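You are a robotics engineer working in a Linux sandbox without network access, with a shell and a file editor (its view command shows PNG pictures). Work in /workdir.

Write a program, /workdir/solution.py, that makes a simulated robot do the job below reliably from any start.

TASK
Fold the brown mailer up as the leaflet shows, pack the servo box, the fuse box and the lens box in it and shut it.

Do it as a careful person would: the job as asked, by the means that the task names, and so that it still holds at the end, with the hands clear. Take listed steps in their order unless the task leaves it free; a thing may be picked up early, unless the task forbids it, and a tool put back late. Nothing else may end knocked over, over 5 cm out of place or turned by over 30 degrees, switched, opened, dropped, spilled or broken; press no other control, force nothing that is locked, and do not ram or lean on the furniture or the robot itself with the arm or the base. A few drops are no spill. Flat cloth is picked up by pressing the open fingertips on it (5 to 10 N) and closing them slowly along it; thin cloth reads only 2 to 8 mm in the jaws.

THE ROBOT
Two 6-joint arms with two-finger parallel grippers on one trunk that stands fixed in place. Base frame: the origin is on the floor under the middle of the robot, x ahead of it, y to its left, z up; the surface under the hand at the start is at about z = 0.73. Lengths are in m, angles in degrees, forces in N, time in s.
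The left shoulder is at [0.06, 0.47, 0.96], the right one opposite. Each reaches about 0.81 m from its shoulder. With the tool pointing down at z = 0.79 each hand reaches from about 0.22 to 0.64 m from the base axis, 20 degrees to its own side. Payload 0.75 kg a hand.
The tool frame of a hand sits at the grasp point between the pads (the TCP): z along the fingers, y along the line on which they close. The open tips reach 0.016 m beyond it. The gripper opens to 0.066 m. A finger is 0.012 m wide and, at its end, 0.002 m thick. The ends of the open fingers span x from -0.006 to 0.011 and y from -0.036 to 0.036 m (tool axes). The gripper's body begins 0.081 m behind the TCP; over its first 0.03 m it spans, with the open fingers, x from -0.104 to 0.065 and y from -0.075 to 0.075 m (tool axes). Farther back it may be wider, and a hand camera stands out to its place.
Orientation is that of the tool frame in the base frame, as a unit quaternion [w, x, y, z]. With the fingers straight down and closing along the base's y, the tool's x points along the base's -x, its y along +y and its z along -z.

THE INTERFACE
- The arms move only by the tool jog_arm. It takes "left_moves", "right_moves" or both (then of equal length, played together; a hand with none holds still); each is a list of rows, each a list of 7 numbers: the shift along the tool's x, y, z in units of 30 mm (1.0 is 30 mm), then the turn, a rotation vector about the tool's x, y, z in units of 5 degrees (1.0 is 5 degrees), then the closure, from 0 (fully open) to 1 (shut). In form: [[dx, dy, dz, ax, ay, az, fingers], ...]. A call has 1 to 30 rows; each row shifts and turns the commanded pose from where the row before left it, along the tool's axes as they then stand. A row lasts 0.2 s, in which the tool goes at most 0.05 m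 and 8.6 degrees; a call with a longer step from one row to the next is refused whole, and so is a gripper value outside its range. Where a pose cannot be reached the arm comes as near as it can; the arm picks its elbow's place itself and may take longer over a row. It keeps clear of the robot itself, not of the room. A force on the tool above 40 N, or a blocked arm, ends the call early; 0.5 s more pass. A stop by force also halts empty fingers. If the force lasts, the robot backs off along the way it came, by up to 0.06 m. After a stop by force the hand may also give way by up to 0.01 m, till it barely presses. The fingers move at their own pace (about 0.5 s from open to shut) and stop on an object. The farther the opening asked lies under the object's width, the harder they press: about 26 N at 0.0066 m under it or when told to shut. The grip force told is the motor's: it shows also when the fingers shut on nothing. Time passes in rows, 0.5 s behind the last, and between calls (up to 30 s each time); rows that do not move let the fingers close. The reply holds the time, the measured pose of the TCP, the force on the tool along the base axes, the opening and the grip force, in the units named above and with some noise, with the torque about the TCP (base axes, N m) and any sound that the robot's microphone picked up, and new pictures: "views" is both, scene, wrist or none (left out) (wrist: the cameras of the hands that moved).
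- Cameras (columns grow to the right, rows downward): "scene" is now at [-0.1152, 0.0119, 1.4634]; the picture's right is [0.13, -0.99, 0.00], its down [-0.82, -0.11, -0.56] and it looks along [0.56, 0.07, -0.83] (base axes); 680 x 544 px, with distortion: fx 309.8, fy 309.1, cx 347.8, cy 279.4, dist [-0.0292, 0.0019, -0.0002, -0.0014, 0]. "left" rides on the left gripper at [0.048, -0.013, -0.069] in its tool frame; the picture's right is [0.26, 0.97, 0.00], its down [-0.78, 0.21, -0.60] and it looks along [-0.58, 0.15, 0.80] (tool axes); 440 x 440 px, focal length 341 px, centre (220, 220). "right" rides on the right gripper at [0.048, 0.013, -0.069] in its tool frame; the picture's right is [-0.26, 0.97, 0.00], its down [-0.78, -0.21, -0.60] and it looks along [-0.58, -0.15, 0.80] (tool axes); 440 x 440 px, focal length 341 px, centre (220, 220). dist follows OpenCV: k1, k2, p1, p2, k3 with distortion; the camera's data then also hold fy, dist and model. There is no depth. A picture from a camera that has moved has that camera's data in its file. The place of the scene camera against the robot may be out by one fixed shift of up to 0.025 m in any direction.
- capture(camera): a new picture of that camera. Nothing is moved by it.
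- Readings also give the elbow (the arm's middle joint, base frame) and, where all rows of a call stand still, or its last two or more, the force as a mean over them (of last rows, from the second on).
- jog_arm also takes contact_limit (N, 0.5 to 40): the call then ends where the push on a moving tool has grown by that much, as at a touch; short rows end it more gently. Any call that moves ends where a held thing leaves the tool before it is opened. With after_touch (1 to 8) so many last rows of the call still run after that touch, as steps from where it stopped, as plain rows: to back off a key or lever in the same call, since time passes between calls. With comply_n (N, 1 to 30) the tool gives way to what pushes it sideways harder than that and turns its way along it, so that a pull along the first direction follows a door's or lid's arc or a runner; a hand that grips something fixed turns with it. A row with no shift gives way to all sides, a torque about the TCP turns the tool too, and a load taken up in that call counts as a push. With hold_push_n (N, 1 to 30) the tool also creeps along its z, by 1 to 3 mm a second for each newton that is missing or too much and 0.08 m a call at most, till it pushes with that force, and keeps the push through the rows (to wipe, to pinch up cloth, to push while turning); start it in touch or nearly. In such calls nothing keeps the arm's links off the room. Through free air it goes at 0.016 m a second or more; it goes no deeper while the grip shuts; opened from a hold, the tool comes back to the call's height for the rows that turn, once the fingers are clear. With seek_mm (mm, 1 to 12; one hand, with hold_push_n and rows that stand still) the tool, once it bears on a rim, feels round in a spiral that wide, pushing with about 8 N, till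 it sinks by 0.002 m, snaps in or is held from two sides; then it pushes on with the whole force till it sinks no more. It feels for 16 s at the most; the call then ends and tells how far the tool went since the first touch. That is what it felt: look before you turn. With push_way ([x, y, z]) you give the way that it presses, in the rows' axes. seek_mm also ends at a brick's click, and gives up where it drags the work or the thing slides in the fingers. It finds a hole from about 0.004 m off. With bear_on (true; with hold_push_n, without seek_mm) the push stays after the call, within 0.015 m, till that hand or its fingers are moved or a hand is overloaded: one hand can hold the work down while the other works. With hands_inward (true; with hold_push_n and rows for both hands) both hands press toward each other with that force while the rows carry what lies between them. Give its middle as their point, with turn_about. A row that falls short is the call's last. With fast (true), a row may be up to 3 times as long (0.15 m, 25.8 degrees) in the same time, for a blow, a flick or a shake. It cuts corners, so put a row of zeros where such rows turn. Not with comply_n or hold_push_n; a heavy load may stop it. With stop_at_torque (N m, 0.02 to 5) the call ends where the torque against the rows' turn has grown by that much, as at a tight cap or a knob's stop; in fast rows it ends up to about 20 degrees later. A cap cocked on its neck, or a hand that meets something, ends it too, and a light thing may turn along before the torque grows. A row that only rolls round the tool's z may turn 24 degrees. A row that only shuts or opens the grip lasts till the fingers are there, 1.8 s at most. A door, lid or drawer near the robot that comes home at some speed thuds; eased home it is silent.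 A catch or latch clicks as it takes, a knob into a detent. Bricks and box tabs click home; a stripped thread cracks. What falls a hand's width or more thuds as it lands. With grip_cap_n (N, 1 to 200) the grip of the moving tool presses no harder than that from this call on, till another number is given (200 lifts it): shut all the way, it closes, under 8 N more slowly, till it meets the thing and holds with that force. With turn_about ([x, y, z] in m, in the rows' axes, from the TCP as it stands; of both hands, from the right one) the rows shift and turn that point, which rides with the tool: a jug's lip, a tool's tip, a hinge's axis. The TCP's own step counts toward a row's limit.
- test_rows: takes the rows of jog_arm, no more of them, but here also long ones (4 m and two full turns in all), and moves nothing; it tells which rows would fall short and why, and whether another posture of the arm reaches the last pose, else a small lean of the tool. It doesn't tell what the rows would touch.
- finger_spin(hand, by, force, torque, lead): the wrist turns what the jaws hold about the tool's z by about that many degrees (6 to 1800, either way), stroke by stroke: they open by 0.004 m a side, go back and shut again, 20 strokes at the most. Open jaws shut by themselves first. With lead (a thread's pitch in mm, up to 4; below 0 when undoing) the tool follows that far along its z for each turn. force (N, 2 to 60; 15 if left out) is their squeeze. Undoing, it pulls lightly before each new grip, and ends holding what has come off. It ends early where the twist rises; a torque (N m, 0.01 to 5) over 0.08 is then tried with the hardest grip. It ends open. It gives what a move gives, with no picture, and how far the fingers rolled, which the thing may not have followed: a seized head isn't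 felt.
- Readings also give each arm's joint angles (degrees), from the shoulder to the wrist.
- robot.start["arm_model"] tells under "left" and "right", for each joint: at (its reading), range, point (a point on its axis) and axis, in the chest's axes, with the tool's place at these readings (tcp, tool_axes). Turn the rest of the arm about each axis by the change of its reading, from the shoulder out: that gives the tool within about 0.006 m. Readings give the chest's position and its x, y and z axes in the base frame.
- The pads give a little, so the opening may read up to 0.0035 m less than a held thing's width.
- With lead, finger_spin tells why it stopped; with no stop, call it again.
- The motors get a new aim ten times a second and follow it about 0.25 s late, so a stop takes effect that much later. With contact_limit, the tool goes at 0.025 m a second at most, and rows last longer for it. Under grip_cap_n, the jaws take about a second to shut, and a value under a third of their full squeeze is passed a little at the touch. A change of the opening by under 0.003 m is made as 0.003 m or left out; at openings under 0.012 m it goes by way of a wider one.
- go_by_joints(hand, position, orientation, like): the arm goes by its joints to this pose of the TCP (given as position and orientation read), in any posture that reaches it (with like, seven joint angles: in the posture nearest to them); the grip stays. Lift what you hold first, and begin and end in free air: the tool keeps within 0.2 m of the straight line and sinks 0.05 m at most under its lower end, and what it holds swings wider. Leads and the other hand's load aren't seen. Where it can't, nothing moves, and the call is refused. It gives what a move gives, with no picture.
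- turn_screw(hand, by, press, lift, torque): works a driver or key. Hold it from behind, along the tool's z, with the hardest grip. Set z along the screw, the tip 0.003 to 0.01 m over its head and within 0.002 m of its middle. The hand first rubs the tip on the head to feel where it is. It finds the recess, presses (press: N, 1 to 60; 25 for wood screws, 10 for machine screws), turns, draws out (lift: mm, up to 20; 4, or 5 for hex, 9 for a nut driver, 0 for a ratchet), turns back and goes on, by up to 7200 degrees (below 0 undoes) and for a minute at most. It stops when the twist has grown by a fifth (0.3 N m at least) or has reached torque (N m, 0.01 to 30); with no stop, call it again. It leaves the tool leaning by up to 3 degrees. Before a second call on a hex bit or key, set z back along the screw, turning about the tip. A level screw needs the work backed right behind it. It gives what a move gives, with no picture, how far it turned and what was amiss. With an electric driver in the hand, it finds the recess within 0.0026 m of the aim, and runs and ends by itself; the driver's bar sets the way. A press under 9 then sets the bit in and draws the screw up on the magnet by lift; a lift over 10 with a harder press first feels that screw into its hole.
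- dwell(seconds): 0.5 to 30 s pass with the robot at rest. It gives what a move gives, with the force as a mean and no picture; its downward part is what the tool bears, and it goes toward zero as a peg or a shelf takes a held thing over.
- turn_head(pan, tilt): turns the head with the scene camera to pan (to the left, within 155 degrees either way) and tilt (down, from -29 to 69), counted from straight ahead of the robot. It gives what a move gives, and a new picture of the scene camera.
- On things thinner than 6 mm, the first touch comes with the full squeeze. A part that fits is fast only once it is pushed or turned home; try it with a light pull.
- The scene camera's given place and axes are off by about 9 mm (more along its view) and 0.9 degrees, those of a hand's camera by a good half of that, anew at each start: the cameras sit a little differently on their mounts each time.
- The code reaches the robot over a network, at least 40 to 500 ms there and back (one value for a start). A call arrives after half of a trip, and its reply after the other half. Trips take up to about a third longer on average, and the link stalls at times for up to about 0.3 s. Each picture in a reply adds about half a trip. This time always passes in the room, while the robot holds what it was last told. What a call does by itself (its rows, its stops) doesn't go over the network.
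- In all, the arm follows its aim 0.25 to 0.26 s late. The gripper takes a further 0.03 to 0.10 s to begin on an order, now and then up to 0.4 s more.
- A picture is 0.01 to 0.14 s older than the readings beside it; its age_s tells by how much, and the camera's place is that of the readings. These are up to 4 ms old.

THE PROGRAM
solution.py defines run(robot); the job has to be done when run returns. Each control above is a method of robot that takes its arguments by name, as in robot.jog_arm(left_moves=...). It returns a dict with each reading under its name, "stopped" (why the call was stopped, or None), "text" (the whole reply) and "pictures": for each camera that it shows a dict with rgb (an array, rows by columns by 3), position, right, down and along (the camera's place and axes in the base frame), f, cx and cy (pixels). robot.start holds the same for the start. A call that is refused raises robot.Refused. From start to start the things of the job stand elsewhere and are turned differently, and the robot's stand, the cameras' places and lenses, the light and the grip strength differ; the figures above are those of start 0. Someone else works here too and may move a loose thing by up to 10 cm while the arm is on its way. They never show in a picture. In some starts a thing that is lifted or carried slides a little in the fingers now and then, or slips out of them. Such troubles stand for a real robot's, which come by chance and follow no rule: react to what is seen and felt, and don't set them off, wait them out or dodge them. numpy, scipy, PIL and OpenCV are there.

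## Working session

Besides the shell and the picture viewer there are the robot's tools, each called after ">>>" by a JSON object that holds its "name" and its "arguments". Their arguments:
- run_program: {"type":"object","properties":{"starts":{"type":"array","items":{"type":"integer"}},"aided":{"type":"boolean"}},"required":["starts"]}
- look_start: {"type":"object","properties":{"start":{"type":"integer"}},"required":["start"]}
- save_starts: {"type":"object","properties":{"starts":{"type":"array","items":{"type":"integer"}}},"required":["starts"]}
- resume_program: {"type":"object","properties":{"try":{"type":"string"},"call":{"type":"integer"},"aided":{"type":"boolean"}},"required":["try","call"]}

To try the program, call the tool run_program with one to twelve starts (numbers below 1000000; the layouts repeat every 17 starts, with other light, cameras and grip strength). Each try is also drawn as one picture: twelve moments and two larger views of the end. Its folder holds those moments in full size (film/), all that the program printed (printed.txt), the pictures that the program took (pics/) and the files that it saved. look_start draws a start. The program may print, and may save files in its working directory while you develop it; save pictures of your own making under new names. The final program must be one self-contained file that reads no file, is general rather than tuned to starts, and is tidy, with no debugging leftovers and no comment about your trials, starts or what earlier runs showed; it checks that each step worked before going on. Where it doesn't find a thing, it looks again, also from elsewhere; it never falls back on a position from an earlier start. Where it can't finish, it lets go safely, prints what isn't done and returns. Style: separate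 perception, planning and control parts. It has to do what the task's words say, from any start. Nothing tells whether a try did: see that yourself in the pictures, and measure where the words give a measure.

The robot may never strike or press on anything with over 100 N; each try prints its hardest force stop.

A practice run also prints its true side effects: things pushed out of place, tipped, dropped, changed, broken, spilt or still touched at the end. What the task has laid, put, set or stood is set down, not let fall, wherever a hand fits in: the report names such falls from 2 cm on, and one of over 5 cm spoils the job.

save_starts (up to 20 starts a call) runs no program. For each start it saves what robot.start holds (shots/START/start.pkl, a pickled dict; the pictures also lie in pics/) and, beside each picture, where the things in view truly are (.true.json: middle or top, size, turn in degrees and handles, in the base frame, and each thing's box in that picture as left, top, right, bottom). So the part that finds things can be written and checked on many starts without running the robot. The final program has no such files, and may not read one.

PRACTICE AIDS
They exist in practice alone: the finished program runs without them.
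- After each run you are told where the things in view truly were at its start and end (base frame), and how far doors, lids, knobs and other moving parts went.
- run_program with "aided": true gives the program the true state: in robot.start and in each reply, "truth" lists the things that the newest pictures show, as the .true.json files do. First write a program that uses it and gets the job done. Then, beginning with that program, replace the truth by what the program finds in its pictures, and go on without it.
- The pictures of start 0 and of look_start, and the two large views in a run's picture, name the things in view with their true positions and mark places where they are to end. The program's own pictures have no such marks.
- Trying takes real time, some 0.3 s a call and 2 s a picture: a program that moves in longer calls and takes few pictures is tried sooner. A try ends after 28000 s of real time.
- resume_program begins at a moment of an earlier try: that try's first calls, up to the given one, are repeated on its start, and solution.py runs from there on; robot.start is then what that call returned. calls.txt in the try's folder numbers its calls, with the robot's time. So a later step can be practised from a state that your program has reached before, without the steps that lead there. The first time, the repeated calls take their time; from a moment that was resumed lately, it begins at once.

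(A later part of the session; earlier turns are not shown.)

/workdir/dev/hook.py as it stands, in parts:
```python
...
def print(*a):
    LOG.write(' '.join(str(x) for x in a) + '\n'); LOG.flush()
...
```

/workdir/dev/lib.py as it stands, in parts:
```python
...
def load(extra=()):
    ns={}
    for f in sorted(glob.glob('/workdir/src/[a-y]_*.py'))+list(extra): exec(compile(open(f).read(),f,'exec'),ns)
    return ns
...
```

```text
start 29: the program ran to its end; ended at 1927 s after 795 calls; force stops 0; side effects: none; picture: runs/101_start29/film.png
truly, at the start (base frame, m): brown mailer middle [0.286, -0.045, 0.731], turned -78.0 degrees; servo box middle [0.477, -0.236, 0.739], turned 81.0 degrees; brown mailer inside top [0.29, -0.045, 0.733], turned -78.0 degrees; fuse box middle [0.238, 0.276, 0.739], turned 42.0 degrees; lens box middle [0.391, 0.171, 0.739], turned -156.0 degrees; brown mailer right outer wall middle [0.311, -0.166, 0.731], turned to -0.0 degrees (shut 90.0, open 0.0); brown mailer right wall top middle [0.317, -0.198, 0.731], turned to 0.0 degrees (shut 90.0, open 0.0); brown mailer right back ear middle [0.392, -0.141, 0.731], turned to 0.0 degrees (shut 90.0, open 0.0); brown mailer right inner wall middle [0.324, -0.23, 0.731], turned to 0.0 degrees (shut 90.0, open 0.0); brown mailer right front ear middle [0.226, -0.175, 0.731], turned to -0.0 degrees (shut 90.0, open 0.0); brown mailer back wall middle [0.37, -0.028, 0.731], turned to -0.0 degrees (shut 90.0, open 0.0); brown mailer left inner wall middle [0.248, 0.139, 0.731], turned to 0.0 degrees (shut 90.0, open 0.0); brown mailer left wall top middle [0.255, 0.107, 0.731], turned to 0.0 degrees (shut 90.0, open 0.0); brown mailer left back ear middle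 [0.346, 0.084, 0.731], turned to 0.0 degrees (shut 90.0, open 0.0); brown mailer front wall middle [0.202, -0.063, 0.731], turned to 0.0 degrees (shut 90.0, open 0.0); brown mailer right lid wing middle [0.475, -0.113, 0.731], turned to 0.0 degrees (shut 90.0, open 0.0)
truly, at the end (base frame, m): brown mailer middle [0.378, -0.027, 0.731], turned -88.0 degrees; servo box middle [0.386, -0.063, 0.742], turned -177.0 degrees; brown mailer inside top [0.382, -0.027, 0.733], turned -88.0 degrees; fuse box middle [0.4, 0.003, 0.742], turned -90.0 degrees; lens box middle [0.359, -0.001, 0.742], turned -88.0 degrees; measuring glass middle [0.355, 0.38, 0.763], turned -70.0 degrees; hopper cover middle [0.25, 0.445, 0.742], turned -90.0 degrees; clamp knob middle [0.23, 0.565, 0.741], turned -90.0 degrees; swing arm middle [0.309, 0.562, 0.741], turned -96.0 degrees; glass cradle middle [0.46, 0.385, 0.742], turned -90.0 degrees; stand base middle [0.44, 0.555, 0.741], turned -90.0 degrees; brown mailer right wall top middle [0.381, -0.117, 0.791], turned to 86.7 degrees (shut 90.0, open 0.0); brown mailer right outer wall middle [0.381, -0.12, 0.761], turned to 89.5 degrees (shut 90.0, open 0.0); brown mailer right inner wall middle [0.381, -0.113, 0.762], turned to 92.6 degrees (shut 90.0, open 0.0); brown mailer right lid wing middle [0.382, -0.104, 0.767], turned to 102.8 degrees (shut 90.0, open 0.0); brown mailer right back ear middle [0.412, -0.116, 0.759], turned to 89.5 degrees (shut 90.0, open 0.0)
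truly, parts that move: brown mailer right outer wall turns from 90 (shut) to 0 (open) degrees: -0 at the start, -0.3 to 90.7 on the way, 89.5 at the end; brown mailer right wall top turns from 90 (shut) to 0 (open) degrees: 0 at the start, -2.6 to 98 on the way, 86.7 at the end; brown mailer right back ear turns from 90 (shut) to 0 (open) degrees: 0 at the start, -1.2 to 154.5 on the way, 89.5 at the end; brown mailer right inner wall turns from 90 (shut) to 0 (open) degrees: 0 at the start, 0 to 110.1 on the way, 92.6 at the end; brown mailer right front ear turns from 90 (shut) to 0 (open) degrees: -0 at the start, -3.9 to 162.4 on the way, 89.5 at the end; brown mailer back wall turns from 90 (shut) to 0 (open) degrees: -0 at the start, -0.1 to 136.8 on the way, 90.9 at the end; brown mailer left inner wall turns from 90 (shut) to 0 (open) degrees: 0 at the start, 0 to 107.8 on the way, 94.2 at the end; brown mailer left wall top turns from 90 (shut) to 0 (open) degrees: 0 at the start, -1.6 to 98 on the way, 85 at the end
DONE

start 35: the program ran to its end; ended at 2036 s after 784 calls; force stops 0; side effects: none; picture: runs/101_start35/film.png
truly, at the start (base frame, m): brown mailer middle [0.271, 0.008, 0.731], turned -80.0 degrees; servo box middle [0.427, -0.268, 0.739], turned 32.0 degrees; brown mailer inside top [0.275, 0.009, 0.733], turned -80.0 degrees; fuse box middle [0.395, 0.26, 0.739], turned 176.0 degrees; lens box middle [0.242, 0.288, 0.739], turned 130.0 degrees; brown mailer right back ear middle [0.373, -0.091, 0.731], turned to 0.0 degrees (shut 90.0, open 0.0); brown mailer right lid wing middle [0.457, -0.066, 0.731], turned to 0.0 degrees (shut 90.0, open 0.0); brown mailer right wall top middle [0.297, -0.146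, 0.731], turned to 0.0 degrees (shut 90.0, open 0.0); brown mailer right outer wall middle [0.291, -0.113, 0.731], turned to -0.0 degrees (shut 90.0, open 0.0); brown mailer right inner wall middle [0.302, -0.178, 0.731], turned to 0.0 degrees (shut 90.0, open 0.0); brown mailer back wall middle [0.356, 0.022, 0.731], turned to -0.0 degrees (shut 90.0, open 0.0); brown mailer lid middle [0.439, 0.036, 0.731], turned to -0.0 degrees (shut 90.0, open 0.0); measuring glass middle [0.355, 0.38, 0.763], turned -70.0 degrees; brown mailer tuck flap middle [0.519, 0.05, 0.731], turned to -0.0 degrees (shut 90.0, open 0.0); mailer leaflet middle [0.674, -0.025, 0.875], turned -90.0 degrees; glass cradle middle [0.46, 0.385, 0.742], turned -90.0 degrees
truly, at the end (base frame, m): brown mailer middle [0.377, -0.02, 0.732], turned -89.0 degrees; servo box middle [0.387, -0.056, 0.742], turned 2.0 degrees; brown mailer inside top [0.381, -0.02, 0.733], turned -89.0 degrees; fuse box middle [0.402, 0.007, 0.742], turned 88.0 degrees; lens box middle [0.363, 0.004, 0.742], turned 90.0 degrees; measuring glass middle [0.355, 0.38, 0.763], turned -70.0 degrees; hopper cover middle [0.25, 0.445, 0.742], turned -90.0 degrees; clamp knob middle [0.23, 0.565, 0.741], turned -90.0 degrees; swing arm middle [0.309, 0.562, 0.741], turned -96.0 degrees; glass cradle middle [0.46, 0.385, 0.742], turned -90.0 degrees; stand base middle [0.44, 0.555, 0.741], turned -90.0 degrees; brown mailer right wall top middle [0.378, -0.11, 0.791], turned to 87.7 degrees (shut 90.0, open 0.0); brown mailer right outer wall middle [0.378, -0.113, 0.761], turned to 89.5 degrees (shut 90.0, open 0.0); brown mailer right inner wall middle [0.378, -0.106, 0.762], turned to 91.6 degrees (shut 90.0, open 0.0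); brown mailer right lid wing middle [0.379, -0.097, 0.767], turned to 102.8 degrees (shut 90.0, open 0.0); brown mailer right back ear middle [0.409, -0.109, 0.759], turned to 89.5 degrees (shut 90.0, open 0.0)
truly, parts that move: brown mailer right back ear turns from 90 (shut) to 0 (open) degrees: 0 at the start, -1.2 to 156.8 on the way, 89.5 at the end; brown mailer right lid wing turns from 90 (shut) to 0 (open) degrees: 0 at the start, -22.6 to 172 on the way, 102.8 at the end; brown mailer right wall top turns from 90 (shut) to 0 (open) degrees: 0 at the start, -0.6 to 98 on the way, 87.7 at the end; brown mailer right outer wall turns from 90 (shut) to 0 (open) degrees: -0 at the start, -0.2 to 90.6 on the way, 89.5 at the end; brown mailer right inner wall turns from 90 (shut) to 0 (open) degrees: 0 at the start, 0 to 109.8 on the way, 91.6 at the end; brown mailer back wall turns from 90 (shut) to 0 (open) degrees: -0 at the start, -0.1 to 136.9 on the way, 90.9 at the end; brown mailer lid turns from 90 (shut) to 0 (open) degrees: -0 at the start, -1.8 to 91.5 on the way, 91.5 at the end; brown mailer tuck flap turns from 90 (shut) to 0 (open) degrees: -0 at the start, -0 to 107.2 on the way, 88 at the end
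DONE

start 17: the program ran to its end; ended at 1993 s after 837 calls; force stops 0; side effects: none; picture: runs/101_start17/film.png
truly, at the start (base frame, m): brown mailer middle [0.343, 0.106, 0.731], turned -91.0 degrees; servo box middle [0.516, -0.097, 0.739], turned -16.0 degrees; brown mailer inside top [0.347, 0.106, 0.733], turned -91.0 degrees; fuse box middle [0.496, 0.279, 0.739], turned 172.0 degrees; lens box middle [0.447, 0.362, 0.739], turned -115.0 degrees; brown mailer left inner wall middle [0.345, 0.294, 0.731], turned to 0.0 degrees (shut 90.0, open 0.0); brown mailer left wall top middle [0.345, 0.262, 0.731], turned to 0.0 degrees (shut 90.0, open 0.0); brown mailer right wall top middle [0.34, -0.05, 0.731], turned to 0.0 degrees (shut 90.0, open 0.0); brown mailer left outer wall middle [0.344, 0.229, 0.731], turned to -0.0 degrees (shut 90.0, open 0.0); brown mailer right outer wall middle [0.341, -0.017, 0.731], turned to -0.0 degrees (shut 90.0, open 0.0); brown mailer right inner wall middle [0.34, -0.082, 0.731], turned to 0.0 degrees (shut 90.0, open 0.0); measuring glass middle [0.405, 0.48, 0.763], turned -70.0 degrees; brown mailer right back ear middle [0.426, -0.01, 0.731], turned to 0.0 degrees (shut 90.0, open 0.0); brown mailer left back ear middle [0.429, 0.22, 0.731], turned to 0.0 degrees (shut 90.0, open 0.0); brown mailer right front ear middle [0.256, -0.008, 0.731], turned to -0.0 degrees (shut 90.0, open 0.0); brown mailer left front ear middle [0.26, 0.222, 0.731], turned to -0.0 degrees (shut 90.0, open 0.0)
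truly, at the end (base frame, m): measuring glass middle [0.405, 0.48, 0.763], turned -70.0 degrees; hopper cover middle [0.3, 0.545, 0.742], turned -90.0 degrees; glass cradle middle [0.51, 0.485, 0.742], turned -90.0 degrees; clamp knob middle [0.28, 0.665, 0.741], turned -90.0 degrees; swing arm middle [0.359, 0.662, 0.741], turned -96.0 degrees; brown mailer left wall top middle [0.387, 0.096, 0.791], turned to 86.3 degrees (shut 90.0, open 0.0); brown mailer right wall top middle [0.382, -0.084, 0.791], turned to 89.9 degrees (shut 90.0, open 0.0); brown mailer left outer wall middle [0.387, 0.099, 0.761], turned to 89.5 degrees (shut 90.0, open 0.0); brown mailer left inner wall middle [0.387, 0.092, 0.762], turned to 93.0 degrees (shut 90.0, open 0.0); brown mailer right outer wall middle [0.382, -0.088, 0.761], turned to 89.5 degrees (shut 90.0, open 0.0); brown mailer left lid wing middle [0.387, 0.083, 0.767], turned to 102.8 degrees (shut 90.0, open 0.0); brown mailer right inner wall middle [0.382, -0.081, 0.762], turned to 89.4 degrees (shut 90.0, open 0.0); stand base middle [0.49, 0.655, 0.741], turned -90.0 degrees; brown mailer front wall middle [0.328, 0.007, 0.761], turned to 89.5 degrees (shut 90.0, open 0.0); brown mailer lid middle [0.385, 0.006, 0.788], turned to 91.5 degrees (shut 90.0, open 0.0)
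truly, parts that move: brown mailer left inner wall turns from 90 (shut) to 0 (open) degrees: 0 at the start, 0 to 103.1 on the way, 93 at the end; brown mailer left wall top turns from 90 (shut) to 0 (open) degrees: 0 at the start, -1.5 to 98.2 on the way, 86.3 at the end; brown mailer right wall top turns from 90 (shut) to 0 (open) degrees: 0 at the start, -1.4 to 98.2 on the way, 89.9 at the end; brown mailer left outer wall turns from 90 (shut) to 0 (open) degrees: -0 at the start, -0.3 to 90.6 on the way, 89.5 at the end; brown mailer right outer wall turns from 90 (shut) to 0 (open) degrees: -0 at the start, -5.4 to 90.8 on the way, 89.5 at the end; brown mailer right inner wall turns from 90 (shut) to 0 (open) degrees: 0 at the start, 0 to 109.4 on the way, 89.4 at the end; brown mailer right back ear turns from 90 (shut) to 0 (open) degrees: 0 at the start, -4.8 to 155 on the way, 89.5 at the end; brown mailer left back ear turns from 90 (shut) to 0 (open) degrees: 0 at the start, -1.2 to 155 on the way, 89.5 at the end
DONE

start 24: the program ran to its end; ended at 1925 s after 840 calls; force stops 0; side effects: none; picture: runs/101_start24/film.png
truly, at the start (base frame, m): brown mailer middle [0.347, -0.014, 0.731], turned -53.0 degrees; servo box middle [0.503, -0.252, 0.739], turned 179.0 degrees; brown mailer inside top [0.35, -0.012, 0.733], turned -53.0 degrees; fuse box middle [0.31, 0.279, 0.739], turned 149.0 degrees; lens box middle [0.314, 0.212, 0.739], turned -167.0 degrees; brown mailer left lid wing middle [0.422, 0.172, 0.731], turned to 0.0 degrees (shut 90.0, open 0.0); brown mailer left back ear middle [0.346, 0.129, 0.731], turned to 0.0 degrees (shut 90.0, open 0.0); measuring glass middle [0.405, 0.33, 0.763], turned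 -70.0 degrees; brown mailer lid middle [0.483, 0.088, 0.731], turned to -0.0 degrees (shut 90.0, open 0.0); brown mailer left wall top middle [0.254, 0.111, 0.731], turned to 0.0 degrees (shut 90.0, open 0.0); brown mailer left outer wall middle [0.273, 0.085, 0.731], turned to -0.0 degrees (shut 90.0, open 0.0); brown mailer front wall middle [0.278, -0.065, 0.731], turned to 0.0 degrees (shut 90.0, open 0.0); brown mailer left inner wall middle [0.234, 0.137, 0.731], turned to 0.0 degrees (shut 90.0, open 0.0); brown mailer back wall middle [0.416, 0.038, 0.731], turned to -0.0 degrees (shut 90.0, open 0.0); brown mailer tuck flap middle [0.548, 0.136, 0.731], turned to -0.0 degrees (shut 90.0, open 0.0); brown mailer left front ear middle [0.21, 0.027, 0.731], turned to -0.0 degrees (shut 90.0, open 0.0)
truly, at the end (base frame, m): lens box middle [0.391, -0.062, 0.742], turned 93.0 degrees; hopper cover middle [0.3, 0.395, 0.742], turned -90.0 degrees; clamp knob middle [0.28, 0.515, 0.741], turned -90.0 degrees; measuring glass middle [0.405, 0.33, 0.763], turned -70.0 degrees; swing arm middle [0.359, 0.512, 0.741], turned -96.0 degrees; brown mailer right wall top middle [0.418, -0.181, 0.791], turned to 81.7 degrees (shut 90.0, open 0.0); stand base middle [0.49, 0.505, 0.741], turned -90.0 degrees; brown mailer right outer wall middle [0.418, -0.184, 0.761], turned to 89.6 degrees (shut 90.0, open 0.0); brown mailer right inner wall middle [0.418, -0.177, 0.762], turned to 97.5 degrees (shut 90.0, open 0.0); glass cradle middle [0.51, 0.335, 0.742], turned -90.0 degrees; brown mailer right lid wing middle [0.418, -0.168, 0.767], turned to 102.5 degrees (shut 90.0, open 0.0); stopper rod middle [0.408, 0.69, 0.806], turned -90.0 degrees; brown mailer front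 wall middle [0.357, -0.094, 0.761], turned to 89.5 degrees (shut 90.0, open 0.0); brown mailer lid middle [0.415, -0.091, 0.788], turned to 91.5 degrees (shut 90.0, open 0.0); brown mailer back wall middle [0.47, -0.088, 0.761], turned to 90.9 degrees (shut 90.0, open 0.0)
truly, parts that move: brown mailer left lid wing turns from 90 (shut) to 0 (open) degrees: 0 at the start, 0 to 172 on the way, 102.6 at the end; brown mailer left back ear turns from 90 (shut) to 0 (open) degrees: 0 at the start, -3.2 to 152.9 on the way, 89.5 at the end; brown mailer lid turns from 90 (shut) to 0 (open) degrees: -0 at the start, -1.8 to 91.5 on the way, 91.5 at the end; brown mailer left wall top turns from 90 (shut) to 0 (open) degrees: 0 at the start, -3.3 to 98.1 on the way, 85.6 at the end; brown mailer left outer wall turns from 90 (shut) to 0 (open) degrees: -0 at the start, -4.8 to 90.5 on the way, 89.5 at the end; brown mailer front wall turns from 90 (shut) to 0 (open) degrees: 0 at the start, 0 to 137.3 on the way, 89.5 at the end; brown mailer left inner wall turns from 90 (shut) to 0 (open) degrees: 0 at the start, 0 to 110.2 on the way, 93.7 at the end; brown mailer back wall turns from 90 (shut) to 0 (open) degrees: -0 at the start, -0.1 to 136.8 on the way, 90.9 at the end
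DONE

start 28: the program ran to its end; ended at 2232 s after 859 calls; force stops 1, the hardest at 40 N; side effects: none; picture: runs/101_start28/film.png
truly, at the start (base frame, m): brown mailer middle [0.3, 0.184, 0.731], turned -114.0 degrees; servo box middle [0.326, -0.127, 0.739], turned -19.0 degrees; brown mailer inside top [0.303, 0.182, 0.733], turned -114.0 degrees; fuse box middle [0.284, 0.432, 0.739], turned -134.0 degrees; lens box middle [0.463, 0.411, 0.739], turned 69.0 degrees; brown mailer right back ear middle [0.33, 0.044, 0.731], turned to 0.0 degrees (shut 90.0, open 0.0); brown mailer right wall top middle [0.236, 0.042, 0.731], turned to 0.0 degrees (shut 90.0, open 0.0); brown mailer right inner wall middle [0.222, 0.012, 0.731], turned to 0.0 degrees (shut 90.0, open 0.0); brown mailer right outer wall middle [0.249, 0.072, 0.731], turned to -0.0 degrees (shut 90.0, open 0.0); measuring glass middle [0.355, 0.53, 0.763], turned -70.0 degrees; brown mailer right lid wing middle [0.413, 0.019, 0.731], turned to 0.0 degrees (shut 90.0, open 0.0); brown mailer back wall middle [0.378, 0.148, 0.731], turned to -0.0 degrees (shut 90.0, open 0.0); brown mailer left inner wall middle [0.377, 0.355, 0.731], turned to 0.0 degrees (shut 90.0, open 0.0); glass cradle middle [0.46, 0.535, 0.742], turned -90.0 degrees; hopper cover middle [0.25, 0.595, 0.742], turned -90.0 degrees; brown mailer left wall top middle [0.364, 0.326, 0.731], turned to 0.0 degrees (shut 90.0, open 0.0)
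truly, at the end (base frame, m): brown mailer middle [0.383, 0.066, 0.731], turned -91.0 degrees; measuring glass middle [0.355, 0.53, 0.763], turned -70.0 degrees; hopper cover middle [0.25, 0.595, 0.742], turned -90.0 degrees; brown mailer left wall top middle [0.384, 0.156, 0.791], turned to 86.0 degrees (shut 90.0, open 0.0); glass cradle middle [0.46, 0.535, 0.742], turned -90.0 degrees; brown mailer left outer wall middle [0.384, 0.159, 0.761], turned to 89.5 degrees (shut 90.0, open 0.0); brown mailer left inner wall middle [0.384, 0.152, 0.762], turned to 93.2 degrees (shut 90.0, open 0.0); brown mailer left lid wing middle [0.385, 0.143, 0.767], turned to 102.8 degrees (shut 90.0, open 0.0); brown mailer left back ear middle [0.415, 0.155, 0.759], turned to 89.5 degrees (shut 90.0, open 0.0); clamp knob middle [0.23, 0.715, 0.741], turned -90.0 degrees; brown mailer front wall middle [0.326, 0.066, 0.761], turned to 89.5 degrees (shut 90.0, open 0.0); swing arm middle [0.309, 0.712, 0.741], turned -96.0 degrees; brown mailer lid middle [0.384, 0.066, 0.788], turned to 91.5 degrees (shut 90.0, open 0.0); stand base middle [0.44, 0.705, 0.741], turned -90.0 degrees; brown mailer back wall middle [0.439, 0.065, 0.761], turned to 90.9 degrees (shut 90.0, open 0.0); brown mailer right wall top middle [0.382, -0.025, 0.791], turned to 90.3 degrees (shut 90.0, open 0.0)
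truly, parts that move: brown mailer right back ear turns from 90 (shut) to 0 (open) degrees: 0 at the start, -4.7 to 153.7 on the way, 89.5 at the end; brown mailer right wall top turns from 90 (shut) to 0 (open) degrees: 0 at the start, -1.6 to 98 on the way, 90.3 at the end; brown mailer right inner wall turns from 90 (shut) to 0 (open) degrees: 0 at the start, 0 to 110 on the way, 89 at the end; brown mailer right outer wall turns from 90 (shut) to 0 (open) degrees: -0 at the start, -4.9 to 90.7 on the way, 89.5 at the end; brown mailer right lid wing turns from 90 (shut) to 0 (open) degrees: 0 at the start, 0 to 172 on the way, 102.8 at the end; brown mailer back wall turns from 90 (shut) to 0 (open) degrees: -0 at the start, -0.1 to 137.8 on the way, 90.9 at the end; brown mailer left inner wall turns from 90 (shut) to 0 (open) degrees: 0 at the start, 0 to 110.3 on the way, 93.2 at the end; brown mailer left wall top turns from 90 (shut) to 0 (open) degrees: 0 at the start, -0.7 to 98.1 on the way, 86 at the end
DONE

start 31: the program ran to its end; ended at 2025 s after 861 calls; force stops 0; side effects: none; picture: runs/101_start31/film.png
truly, at the start (base frame, m): brown mailer middle [0.32, 0.096, 0.731], turned -120.0 degrees; servo box middle [0.301, -0.168, 0.739], turned -28.0 degrees; brown mailer inside top [0.324, 0.094, 0.733], turned -120.0 degrees; fuse box middle [0.288, 0.327, 0.739], turned 176.0 degrees; lens box middle [0.375, 0.372, 0.739], turned 64.0 degrees; brown mailer right outer wall middle [0.258, -0.01, 0.731], turned to -0.0 degrees (shut 90.0, open 0.0); brown mailer right wall top middle [0.241, -0.039, 0.731], turned to 0.0 degrees (shut 90.0, open 0.0); brown mailer right back ear middle [0.335, -0.046, 0.731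], turned to 0.0 degrees (shut 90.0, open 0.0); brown mailer right inner wall middle [0.225, -0.067, 0.731], turned to 0.0 degrees (shut 90.0, open 0.0); brown mailer back wall middle [0.395, 0.052, 0.731], turned to -0.0 degrees (shut 90.0, open 0.0); brown mailer front wall middle [0.246, 0.139, 0.731], turned to 0.0 degrees (shut 90.0, open 0.0); brown mailer right lid wing middle [0.416, -0.08, 0.731], turned to 0.0 degrees (shut 90.0, open 0.0); brown mailer lid middle [0.467, 0.009, 0.731], turned to -0.0 degrees (shut 90.0, open 0.0); brown mailer left outer wall middle [0.382, 0.202, 0.731], turned to -0.0 degrees (shut 90.0, open 0.0); brown mailer left back ear middle [0.451, 0.152, 0.731], turned to 0.0 degrees (shut 90.0, open 0.0); brown mailer left front ear middle [0.305, 0.238, 0.731], turned to -0.0 degrees (shut 90.0, open 0.0)
truly, at the end (base frame, m): brown mailer middle [0.389, 0.01, 0.731], turned -93.0 degrees; measuring glass middle [0.405, 0.48, 0.763], turned -70.0 degrees; hopper cover middle [0.3, 0.545, 0.742], turned -90.0 degrees; glass cradle middle [0.51, 0.485, 0.742], turned -90.0 degrees; clamp knob middle [0.28, 0.665, 0.741], turned -90.0 degrees; swing arm middle [0.359, 0.662, 0.741], turned -96.0 degrees; brown mailer left wall top middle [0.394, 0.1, 0.791], turned to 81.8 degrees (shut 90.0, open 0.0); brown mailer right wall top middle [0.384, -0.08, 0.79], turned to 91.6 degrees (shut 90.0, open 0.0); brown mailer left outer wall middle [0.395, 0.103, 0.761], turned to 89.6 degrees (shut 90.0, open 0.0); brown mailer left inner wall middle [0.394, 0.096, 0.762], turned to 97.5 degrees (shut 90.0, open 0.0); brown mailer right outer wall middle [0.384, -0.084, 0.761], turned to 89.5 degrees (shut 90.0, open 0.0); brown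 mailer left lid wing middle [0.394, 0.087, 0.767], turned to 102.8 degrees (shut 90.0, open 0.0); brown mailer right inner wall middle [0.385, -0.076, 0.761], turned to 87.7 degrees (shut 90.0, open 0.0); stand base middle [0.49, 0.655, 0.741], turned -90.0 degrees; brown mailer front wall middle [0.333, 0.013, 0.761], turned to 89.5 degrees (shut 90.0, open 0.0); brown mailer lid middle [0.39, 0.01, 0.788], turned to 91.5 degrees (shut 90.0, open 0.0)
truly, parts that move: brown mailer right outer wall turns from 90 (shut) to 0 (open) degrees: -0 at the start, -1.8 to 90.6 on the way, 89.5 at the end; brown mailer right wall top turns from 90 (shut) to 0 (open) degrees: 0 at the start, -1.5 to 98.1 on the way, 91.6 at the end; brown mailer right back ear turns from 90 (shut) to 0 (open) degrees: 0 at the start, -4.4 to 153.7 on the way, 89.5 at the end; brown mailer right inner wall turns from 90 (shut) to 0 (open) degrees: 0 at the start, 0 to 110 on the way, 87.7 at the end; brown mailer back wall turns from 90 (shut) to 0 (open) degrees: -0 at the start, -0.1 to 137.6 on the way, 90.9 at the end; brown mailer front wall turns from 90 (shut) to 0 (open) degrees: 0 at the start, 0 to 139.9 on the way, 89.5 at the end; brown mailer right lid wing turns from 90 (shut) to 0 (open) degrees: 0 at the start, 0 to 172 on the way, 102.7 at the end; brown mailer lid turns from 90 (shut) to 0 (open) degrees: -0 at the start, -1.8 to 91.5 on the way, 91.5 at the end
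DONE

start 33: the program ran to its end; ended at 2083 s after 838 calls; force stops 0; side effects: none; picture: runs/101_start33/film.png
truly, at the start (base frame, m): brown mailer middle [0.257, 0.007, 0.731], turned -92.0 degrees; servo box middle [0.429, -0.211, 0.739], turned -114.0 degrees; brown mailer inside top [0.261, 0.007, 0.733], turned -92.0 degrees; fuse box middle [0.345, 0.297, 0.739], turned -47.0 degrees; lens box middle [0.426, 0.232, 0.739], turned 159.0 degrees; measuring glass middle [0.355, 0.38, 0.763], turned -70.0 degrees; glass cradle middle [0.46, 0.385, 0.742], turned -90.0 degrees; brown mailer right back ear middle [0.336, -0.111, 0.731], turned to 0.0 degrees (shut 90.0, open 0.0); brown mailer left lid wing middle [0.432, 0.104, 0.731], turned to 0.0 degrees (shut 90.0, open 0.0); brown mailer right outer wall middle [0.252, -0.116, 0.731], turned to -0.0 degrees (shut 90.0, open 0.0); brown mailer right lid wing middle [0.423, -0.104, 0.731], turned to 0.0 degrees (shut 90.0, open 0.0); brown mailer right wall top middle [0.25, -0.149, 0.731], turned to 0.0 degrees (shut 90.0, open 0.0); brown mailer back wall middle [0.343, 0.004, 0.731], turned to -0.0 degrees (shut 90.0, open 0.0); brown mailer left back ear middle [0.346, 0.118, 0.731], turned to 0.0 degrees (shut 90.0, open 0.0); brown mailer right inner wall middle [0.249, -0.181, 0.731], turned to 0.0 degrees (shut 90.0, open 0.0); brown mailer left inner wall middle [0.264, 0.195, 0.731], turned to 0.0 degrees (shut 90.0, open 0.0)
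truly, at the end (base frame, m): brown mailer middle [0.418, -0.037, 0.731], turned -90.0 degrees; lens box middle [0.404, -0.009, 0.742], turned 89.0 degrees; measuring glass middle [0.363, 0.385, 0.763], turned -66.0 degrees; hopper cover middle [0.25, 0.445, 0.742], turned -90.0 degrees; clamp knob middle [0.23, 0.565, 0.741], turned -90.0 degrees; swing arm middle [0.309, 0.562, 0.741], turned -96.0 degrees; glass cradle middle [0.46, 0.385, 0.742], turned -90.0 degrees; stand base middle [0.44, 0.555, 0.741], turned -90.0 degrees; brown mailer right wall top middle [0.418, -0.127, 0.791], turned to 83.2 degrees (shut 90.0, open 0.0); brown mailer right outer wall middle [0.418, -0.13, 0.761], turned to 89.6 degrees (shut 90.0, open 0.0); brown mailer right inner wall middle [0.418, -0.123, 0.762], turned to 96.0 degrees (shut 90.0, open 0.0); brown mailer right lid wing middle [0.419, -0.114, 0.767], turned to 102.5 degrees (shut 90.0, open 0.0); stopper rod middle [0.358, 0.74, 0.806], turned -90.0 degrees; brown mailer left wall top middle [0.418, 0.053, 0.791], turned to 90.4 degrees (shut 90.0, open 0.0); bean hopper middle [0.43, 0.74, 0.778], turned -90.0 degrees; brown mailer front wall middle [0.361, -0.037, 0.761], turned to 89.5 degrees (shut 90.0, open 0.0)
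truly, parts that move: brown mailer right back ear turns from 90 (shut) to 0 (open) degrees: 0 at the start, -1.2 to 148.7 on the way, 89.5 at the end; brown mailer left lid wing turns from 90 (shut) to 0 (open) degrees: 0 at the start, 0 to 172 on the way, 102.6 at the end; brown mailer right outer wall turns from 90 (shut) to 0 (open) degrees: -0 at the start, -0.1 to 90.6 on the way, 89.6 at the end; brown mailer right lid wing turns from 90 (shut) to 0 (open) degrees: 0 at the start, -23.2 to 172 on the way, 102.5 at the end; brown mailer right wall top turns from 90 (shut) to 0 (open) degrees: 0 at the start, -0.5 to 98.1 on the way, 83.2 at the end; brown mailer back wall turns from 90 (shut) to 0 (open) degrees: -0 at the start, -0.1 to 136.9 on the way, 90.9 at the end; brown mailer left back ear turns from 90 (shut) to 0 (open) degrees: 0 at the start, -3.4 to 151.3 on the way, 89.5 at the end; brown mailer right inner wall turns from 90 (shut) to 0 (open) degrees: 0 at the start, 0 to 108.4 on the way, 96 at the end
DONE

start 37: the program ran to its end; ended at 1918 s after 793 calls; force stops 0; side effects: none; picture: runs/101_start37/film.png
truly, at the start (base frame, m): brown mailer middle [0.277, 0.036, 0.731], turned -106.0 degrees; servo box middle [0.373, -0.202, 0.739], turned -158.0 degrees; brown mailer inside top [0.281, 0.035, 0.733], turned -106.0 degrees; fuse box middle [0.292, 0.298, 0.739], turned -170.0 degrees; lens box middle [0.476, 0.29, 0.739], turned 120.0 degrees; brown mailer right back ear middle [0.327, -0.097, 0.731], turned to 0.0 degrees (shut 90.0, open 0.0); brown mailer right lid wing middle [0.413, -0.11, 0.731], turned to 0.0 degrees (shut 90.0, open 0.0); brown mailer back wall middle [0.36, 0.013, 0.731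], turned to -0.0 degrees (shut 90.0, open 0.0); brown mailer lid middle [0.441, -0.01, 0.731], turned to -0.0 degrees (shut 90.0, open 0.0); brown mailer right outer wall middle [0.243, -0.082, 0.731], turned to -0.0 degrees (shut 90.0, open 0.0); brown mailer right wall top middle [0.234, -0.113, 0.731], turned to 0.0 degrees (shut 90.0, open 0.0); brown mailer right inner wall middle [0.225, -0.145, 0.731], turned to 0.0 degrees (shut 90.0, open 0.0); measuring glass middle [0.355, 0.43, 0.763], turned -70.0 degrees; brown mailer tuck flap middle [0.518, -0.033, 0.731], turned to -0.0 degrees (shut 90.0, open 0.0); brown mailer left inner wall middle [0.329, 0.217, 0.731], turned to 0.0 degrees (shut 90.0, open 0.0); brown mailer left back ear middle [0.39, 0.124, 0.731], turned to 0.0 degrees (shut 90.0, open 0.0)
truly, at the end (base frame, m): brown mailer middle [0.376, 0.015, 0.731], turned -88.0 degrees; measuring glass middle [0.355, 0.43, 0.763], turned -70.0 degrees; hopper cover middle [0.25, 0.495, 0.742], turned -90.0 degrees; glass cradle middle [0.46, 0.435, 0.742], turned -90.0 degrees; clamp knob middle [0.23, 0.615, 0.741], turned -90.0 degrees; swing arm middle [0.309, 0.612, 0.741], turned -96.0 degrees; stand base middle [0.44, 0.605, 0.741], turned -90.0 degrees; brown mailer left wall top middle [0.372, 0.106, 0.791], turned to 88.0 degrees (shut 90.0, open 0.0); brown mailer left outer wall middle [0.372, 0.109, 0.761], turned to 89.5 degrees (shut 90.0, open 0.0); brown mailer left inner wall middle [0.372, 0.102, 0.762], turned to 91.3 degrees (shut 90.0, open 0.0); brown mailer left lid wing middle [0.373, 0.093, 0.767], turned to 102.8 degrees (shut 90.0, open 0.0); brown mailer right wall top middle [0.379, -0.075, 0.79], turned to 93.8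 degrees (shut 90.0, open 0.0); brown mailer right outer wall middle [0.38, -0.078, 0.761], turned to 89.5 degrees (shut 90.0, open 0.0); brown mailer right inner wall middle [0.379, -0.071, 0.761], turned to 85.5 degrees (shut 90.0, open 0.0); stopper rod middle [0.358, 0.79, 0.806], turned -90.0 degrees; brown mailer lid middle [0.376, 0.016, 0.788], turned to 91.5 degrees (shut 90.0, open 0.0)
truly, parts that move: brown mailer right back ear turns from 90 (shut) to 0 (open) degrees: 0 at the start, -4.8 to 153.5 on the way, 89.5 at the end; brown mailer right lid wing turns from 90 (shut) to 0 (open) degrees: 0 at the start, 0 to 172 on the way, 102.5 at the end; brown mailer back wall turns from 90 (shut) to 0 (open) degrees: -0 at the start, -0.1 to 137.9 on the way, 90.9 at the end; brown mailer lid turns from 90 (shut) to 0 (open) degrees: -0 at the start, -1.7 to 91.5 on the way, 91.5 at the end; brown mailer right outer wall turns from 90 (shut) to 0 (open) degrees: -0 at the start, -3.6 to 90.7 on the way, 89.5 at the end; brown mailer right wall top turns from 90 (shut) to 0 (open) degrees: 0 at the start, -1.4 to 98.1 on the way, 93.8 at the end; brown mailer right inner wall turns from 90 (shut) to 0 (open) degrees: 0 at the start, 0 to 111 on the way, 85.5 at the end; brown mailer tuck flap turns from 90 (shut) to 0 (open) degrees: -0 at the start, -0 to 104.9 on the way, 88.1 at the end
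DONE

start 39: the program ran to its end; ended at 1899 s after 817 calls; force stops 5, the hardest at 40 N; side effects: none; picture: runs/101_start39/film.png
truly, at the start (base frame, m): brown mailer middle [0.323, 0.058, 0.731], turned -111.0 degrees; servo box middle [0.375, -0.202, 0.739], turned 12.0 degrees; brown mailer inside top [0.326, 0.056, 0.733], turned -111.0 degrees; fuse box middle [0.525, 0.35, 0.739], turned 27.0 degrees; lens box middle [0.576, 0.161, 0.739], turned -147.0 degrees; brown mailer left wall top middle [0.378, 0.203, 0.731], turned to 0.0 degrees (shut 90.0, open 0.0); brown mailer left inner wall middle [0.39, 0.233, 0.731], turned to 0.0 degrees (shut 90.0, open 0.0); brown mailer left outer wall middle [0.367, 0.173, 0.731], turned to -0.0 degrees (shut 90.0, open 0.0); brown mailer left front ear middle [0.285, 0.195, 0.731], turned to -0.0 degrees (shut 90.0, open 0.0); brown mailer right back ear middle [0.361, -0.08, 0.731], turned to 0.0 degrees (shut 90.0, open 0.0); brown mailer right outer wall middle [0.279, -0.057, 0.731], turned to -0.0 degrees (shut 90.0, open 0.0); brown mailer left back ear middle [0.443, 0.135, 0.731], turned to 0.0 degrees (shut 90.0, open 0.0); brown mailer back wall middle [0.403, 0.027, 0.731], turned to -0.0 degrees (shut 90.0, open 0.0); brown mailer right wall top middle [0.267, -0.088, 0.731], turned to 0.0 degrees (shut 90.0, open 0.0); brown mailer right lid wing middle [0.445, -0.1, 0.731], turned to 0.0 degrees (shut 90.0, open 0.0); brown mailer right inner wall middle [0.255, -0.118, 0.731], turned to 0.0 degrees (shut 90.0, open 0.0)
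truly, at the end (base frame, m): brown mailer middle [0.381, 0.001, 0.731], turned -94.0 degrees; servo box middle [0.309, -0.234, 0.739], turned 0.0 degrees; brown mailer inside top [0.385, 0.001, 0.733], turned -94.0 degrees; fuse box middle [0.525, 0.35, 0.739], turned 27.0 degrees; lens box middle [0.576, 0.161, 0.739], turned -147.0 degrees; hopper cover middle [0.3, 0.495, 0.742], turned -90.0 degrees; measuring glass middle [0.405, 0.43, 0.763], turned -70.0 degrees; clamp knob middle [0.28, 0.615, 0.741], turned -90.0 degrees; brown mailer right inner wall middle [0.368, -0.185, 0.74], turned to 17.7 degrees (shut 90.0, open 0.0); swing arm middle [0.359, 0.612, 0.741], turned -96.0 degrees; glass cradle middle [0.51, 0.435, 0.742], turned -90.0 degrees; brown mailer right wall top middle [0.37, -0.154, 0.732], turned to -0.2 degrees (shut 90.0, open 0.0); brown mailer left wall top middle [0.39, 0.13, 0.781], turned to 51.8 degrees (shut 90.0, open 0.0); brown mailer left inner wall middle [0.389, 0.112, 0.808], turned to 22.1 degrees (shut 90.0, open 0.0); brown mailer right lid wing middle [0.458, -0.108, 0.843], turned to 1.0 degrees (shut 90.0, open 0.0); brown mailer right outer wall middle [0.372, -0.121, 0.732], turned to 0.2 degrees (shut 90.0, open 0.0)
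truly, parts that move: brown mailer left wall top turns from 90 (shut) to 0 (open) degrees: 0 at the start, -0.7 to 94.3 on the way, 51.8 at the end; brown mailer left inner wall turns from 90 (shut) to 0 (open) degrees: 0 at the start, 0 to 44.9 on the way, 22.1 at the end; brown mailer left outer wall turns from 90 (shut) to 0 (open) degrees: -0 at the start, -0.3 to 91.1 on the way, 52.1 at the end; brown mailer left front ear turns from 90 (shut) to 0 (open) degrees: -0 at the start, -3.3 to 164.6 on the way, 97.6 at the end; brown mailer right back ear turns from 90 (shut) to 0 (open) degrees: 0 at the start, -4.8 to 150.1 on the way, 89.3 at the end; brown mailer right outer wall turns from 90 (shut) to 0 (open) degrees: -0 at the start, -4.5 to 2.5 on the way, 0.2 at the end; brown mailer left back ear turns from 90 (shut) to 0 (open) degrees: 0 at the start, -1.2 to 150.9 on the way, 89.8 at the end; brown mailer back wall turns from 90 (shut) to 0 (open) degrees: -0 at the start, -0.1 to 137.9 on the way, 75.9 at the end
STOPPED in fold and lock one side wall: could not lock the left wall
```

```bash
cd /workdir; grep -H "While trying" runs/101_start*/log.txt | cut -c6-150; echo; grep -n -B12 "cut short" runs/101_start39/log.txt | grep -v "near" | head -34 | cut -c1-210; echo;  grep -n -B6 "cut short" runs/101_start28/log.txt | grep -v "near" | head -14 | cut -c1-210
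```

```text
101_start28/log.txt:While trying to lock the left wall: a move was cut short (stopped in row 4 (left hand): the force on the tool passed its limi
101_start31/log.txt:While trying to lock the left wall: a joint of the right arm is at its end.
101_start31/log.txt:While trying to pack the servo box: the servo box does not go down into its place.
101_start35/log.txt:While trying to lock the right wall: a joint of the left arm is at its end.
101_start39/log.txt:While trying to lock the left wall: a move was cut short (stopped in row 4 (left hand): the force on the tool passed its limi
101_start39/log.txt:While trying to lock the left wall: a move was cut short (stopped in row 4 (left hand): the force on the tool passed its limi
101_start39/log.txt:While trying to lock the left wall: a move was cut short (stopped in row 4 (left hand): the force on the tool passed its limi
101_start39/log.txt:While trying to lock the left wall: a move was cut short (stopped in row 5 (left hand): the force on the tool passed its limi
101_start39/log.txt:While trying to lock the left wall: a move was cut short (stopped in row 3 (left hand): the force on the tool passed its limi

456-#513 fold_wall/roll_wall/push_wall l:-3,137,64 e-6,-5,1 F4,-5,-4 w34.0/0 | M373,15,0,t1 f=88 b=88 lfe=98 lbe=90 lw=2 lo=70 lt=2 li=21 rfe=98 rbe=87
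457-#514 fold_wall/roll_wall/push_wall l:-2,121,71 e-7,-4,-1 F-4,7,2 w33.9/0 | M373,15,0 f=88 b=88 lfe=98 lbe=90 lw=2 lo=79 lt=3 li=22 rfe=98 rbe=87
458-#515 fold_wall/roll_wall/push_wall l:2,107,73 e-7,-2,-2 F-3,7,2 w33.9/0 | M373,15,0 f=88 b=88 lfe=98 lbe=90 lw=2 lo=90 lt=3 li=22 rfe=98 rbe=86
459-#516 fold_wall/roll_wall/push_wall l:2,106,71 e-7,1,-4 F-2,8,6 w33.6/0 | M373,15,0 f=88 b=88 lfe=98 lbe=90 lw=2 lo=90 lt=7 li=24 rfe=98 rbe=86
460-#517 fold_wall/roll_wall/push_wall l:-0,110,65 e-9,8,-8 F-4,9,6 w33.4/0 | M373,15,0 f=88 b=88 lfe=98 lbe=90 lw=2 lo=90 lt=2 li=20 rfe=98 rbe=86
461-#518 fold_wall/roll_wall/push_wall l:1,109,66 e-8,10,-6 F-6,10,10 w33.3/0 | M373,15,0 f=88 b=88 lfe=98 lbe=94 lw=2 lo=91 lt=4 li=20 rfe=98 rbe=86
462-#519 fold_wall/roll_wall/push_wall l:3,109,67 e-5,11,-1 F-10,11,16 w33.0/0 | M374,14,-1 f=88 b=88 lfe=98 lbe=96 lw=2 lo=91 lt=7 li=21 rfe=98 rbe=86
463-#520 fold_wall/roll_wall/push_wall l:7,107,67 e-1,12,4 F-9,11,19 w32.7/0 | M376,13,-2 f=88 b=88 lfe=98 lbe=97 lw=2 lo=91 lt=9 li=22 rfe=98 rbe=88
464-#521 fold_wall/roll_wall/push_wall l:10,105,67 e2,11,9 F-10,12,22 w32.5/0 | M378,12,-3 f=88 b=88 lfe=99 lbe=99 lw=2 lo=91 lt=11 li=23 rfe=99 rbe=90
465-#522 fold_wall/roll_wall/push_wall l:16,101,67 e8,11,17 F-10,16,27 w33.4/0 | M381,7,-4 f=89 b=89 lfe=106 lbe=106 lw=2 lo=91 lt=12 li=23 rfe=104 rbe=97
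466-#523 fold_wall/roll_wall/push_wall l:19,92,60 e11,5,19 F-8,13,26 w35.8/0 | M381,6,-4 f=89 b=89 lfe=109 lbe=109 lw=2 lo=91 lt=94 li=8 rfe=104 rbe=98
467-#524 fold_wall/roll_wall/push_wall l:20,91,61 e12,8,34 F1,-1,3 w35.8/0 | M383,4,-4 f=89 b=89 lfe=107 lbe=105 lw=2 lo=90 lt=90 li=17 rfe=105 rbe=98 !! stopped in row 4 (left hand): the force on the tool pass
468:While trying to lock the left wall: a move was cut short (stopped in row 4 (left hand): the force on the tool passed its limit at 40 N (the readings are from after the stop); the commanded pose is now the m
--
523-#583 fold_wall/roll_wall/push_wall l:4,114,67 e-2,2,-3 F-3,5,3 w33.9/0 | M380,5,-4 f=91 b=88 lfe=93 lbe=90 lw=2 lo=67 lt=62 li=22 rfe=101 rbe=94
524-#584 fold_wall/roll_wall/push_wall l:7,104,66 e-2,3,-4 F-5,6,2 w33.9/0 | M380,5,-4 f=91 b=88 lfe=93 lbe=90 lw=2 lo=74 lt=67 li=23 rfe=101 rbe=94
525-#585 fold_wall/roll_wall/push_wall l:6,107,63 e-2,7,-7 F-1,4,3 w33.9/0 | M380,5,-4 f=91 b=88 lfe=93 lbe=90 lw=2 lo=70 lt=74 li=26 rfe=101 rbe=94
526-#586 fold_wall/roll_wall/push_wall l:6,112,60 e-2,12,-11 F-2,4,4 w33.9/0 | M380,5,-4 f=91 b=88 lfe=93 lbe=90 lw=2 lo=64 lt=83 li=28 rfe=101 rbe=94
527-#587 fold_wall/roll_wall/push_wall l:6,112,60 e-2,14,-10 F-5,8,5 w33.8/0 | M380,5,-4 f=91 b=88 lfe=93 lbe=90 lw=2 lo=63 lt=84 li=28 rfe=101 rbe=94
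528-#588 fold_wall/roll_wall/push_wall l:7,111,61 e0,13,-7 F-5,7,7 w33.6/0 | M380,5,-4 f=91 b=88 lfe=93 lbe=90 lw=2 lo=63 lt=84 li=28 rfe=101 rbe=94
529-#589 fold_wall/roll_wall/push_wall l:10,109,61 e3,13,-2 F-7,9,12 w33.3/0 | M380,5,-4 f=91 b=88 lfe=94 lbe=91 lw=2 lo=64 lt=84 li=28 rfe=101 rbe=94
530-#590 fold_wall/roll_wall/push_wall l:13,107,62 e5,12,4 F-6,10,12 w33.1/0 | M380,5,-4 f=91 b=88 lfe=95 lbe=93 lw=2 lo=64 lt=84 li=28 rfe=101 rbe=94
531-#591 fold_wall/roll_wall/push_wall l:18,100,61 e10,9,11 F-6,10,19 w34.5/0 | M380,5,-4 f=91 b=88 lfe=104 lbe=103 lw=2 lo=66 lt=76 li=38 rfe=102 rbe=94
532-#592 fold_wall/roll_wall/push_wall l:21,94,60 e13,6,19 F-9,14,25 w36.9/0 | M380,5,-4 f=92 b=89 lfe=114 lbe=119 lw=2 lo=68 lt=73 li=41 rfe=102 rbe=94
534-#593 fold_wall/roll_wall/push_wall l:22,85,62 e13,1,34 F0,-4,2 w37.9/1 | M380,4,-4 f=91 b=87 lfe=99 lbe=94 lw=2 lo=76 lt=85 li=20 rfe=102 rbe=94 !! stopped in row 4 (left hand): the force on the tool passed
535:While trying to lock the left wall: a move was cut short (stopped in row 4 (left hand): the force on the tool passed its limit at 40 N (the readings are from after the stop); the commanded pose is now the m
--
589-#651 fold_wall/roll_wall/push_wall l:3,114,67 e-4,3,-4 F-3,5,3 w33.9/0 | M379,4,-4 f=90 b=89 lfe=94 lbe=90 lw=2 lo=64 lt=64 li=23 rfe=98 rbe=90
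590-#652 fold_wall/roll_wall/push_wall l:6,104,66 e-3,3,-5 F-3,5,2 w33.9/0 | M379,4,-4 f=90 b=89 lfe=94 lbe=90 lw=2 lo=72 lt=68 li=24 rfe=98 rbe=90
591-#653 fold_wall/roll_wall/push_wall l:5,108,64 e-3,8,-8 F-3,5,3 w33.9/0 | M379,4,-4 f=90 b=89 lfe=94 lbe=90 lw=2 lo=68 lt=74 li=26 rfe=98 rbe=90
592-#654 fold_wall/roll_wall/push_wall l:4,111,60 e-4,11,-11 F-3,7,3 w33.9/0 | M379,4,-4 f=90 b=89 lfe=94 lbe=90 lw=2 lo=63 lt=82 li=28 rfe=98 rbe=90
593-#655 fold_wall/roll_wall/push_wall l:5,111,60 e-3,13,-11 F-4,6,5 w33.8/0 | M379,4,-4 f=90 b=89 lfe=94 lbe=90 lw=2 lo=63 lt=84 li=28 rfe=98 rbe=90
594-#656 fold_wall/roll_wall/push_wall l:7,111,61 e-0,13,-7 F-4,8,7 w33.6/0 | M379,4,-4 f=90 b=89 lfe=94 lbe=90 lw=2 lo=62 lt=84 li=29 rfe=98 rbe=90
595-#657 fold_wall/roll_wall/push_wall l:10,109,61 e2,13,-2 F-7,8,11 w33.3/0 | M380,4,-4 f=90 b=89 lfe=94 lbe=91 lw=2 lo=63 lt=84 li=29 rfe=98 rbe=90

430-#482 fold_wall/roll_wall/push_wall l:8,113,59 e-0,15,-7 F-3,6,2 w33.8/0 | M381,58,0 f=87 b=86 lfe=93 lbe=90 lo=90 lt=4 li=24 rfe=99 rbe=94 ri=23
431-#483 fold_wall/roll_wall/push_wall l:10,111,59 e2,15,-3 F-5,8,7 w33.1/0 | M381,58,0 f=87 b=86 lfe=93 lbe=91 lo=90 lt=6 li=25 rfe=99 rbe=94 ri=23
432-#484 fold_wall/roll_wall/push_wall l:13,110,60 e5,15,2 F-6,10,11 w32.6/0 | M383,57,-1 f=87 b=86 lfe=93 lbe=92 lo=90 lt=9 li=25 rfe=100 rbe=95
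433-#485 fold_wall/roll_wall/push_wall l:18,103,59 e10,13,9 F-8,12,20 w33.1/0 | M385,51,-2 f=88 b=87 lfe=95 lbe=95 lo=91 lt=12 li=23 rfe=106 rbe=103
434-#486 fold_wall/roll_wall/push_wall l:20,98,58 e12,11,17 F-12,17,28 w34.9/0 | M387,47,-3 f=89 b=88 lfe=105 lbe=104 lo=91 lt=34 li=20 rfe=109 rbe=106
435-#487 fold_wall/roll_wall/push_wall l:25,96,59 e16,12,31 F1,1,4 w37.4/0 | M392,42,-3 f=89 b=88 lfe=106 lbe=106 lo=91 lt=24 li=20 rfe=110 rbe=108 !! stopped in row 4 (left hand): the force on the tool passed 
436:While trying to lock the left wall: a move was cut short (stopped in row 4 (left hand): the force on the tool passed its limit at 40 N (the readings are from after the stop); the commanded pose is now the m
```

```bash
cd /workdir; cat > /tmp/glass.py <<'X'
import sys,glob,pickle,numpy as np
for d in sum((sorted(glob.glob(f'runs/{r}*')) for r in sys.argv[1:]),[]):
    try: log=pickle.load(open(d+'/log.pkl','rb'))
    except Exception: continue
    last={}
    for e in log:
        for n,t in e['truth'].items():
            if n in e['seen'] and 'centre' in t and n in ('measuring glass','hopper cover','glass cradle','clamp knob','swing arm','stand base','mailer leaflet'):
                c=np.array(t['centre'])
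                if n in last and np.linalg.norm(c-last[n][0])>0.0015: print(d[5:],n,last[n][1],e['n'],e['tag'],(1000*(c-last[n][0])).round())
                last[n]=(c,e['n'])
X
python3 /tmp/glass.py 091 092 100 101 | head -20
```

```text
091_start12 measuring glass 508 576 lock_side/let_go/travel [-6. 59.  0.]
091_start13 measuring glass 479 548 lock_side/let_go/travel [24. -4. -7.]
091_start16 measuring glass 518 587 lock_side/let_go/travel [19.  2. -7.]
091_start8 mailer leaflet 214 215 by_the_tuck/bend/approach [18. -2.  4.]
091_start8 mailer leaflet 215 345 measure/visit_vantage/travel [-10.   0.  -4.]
092_start15 mailer leaflet 212 213 by_the_tuck/bend/approach [24. -3.  7.]
092_start15 mailer leaflet 213 347 bear_on/approach/travel [-16.   0.  -7.]
100_start25 mailer leaflet 210 211 by_the_tuck/bend/approach [ 9. -3.  0.]
100_start32 mailer leaflet 219 220 by_the_tuck/bend/approach [ 9. -2.  0.]
101_start28 mailer leaflet 215 216 by_the_tuck/bend/approach [2. 0. 0.]
101_start33 measuring glass 617 618 transfer/pick/land [8. 5. 0.]
```

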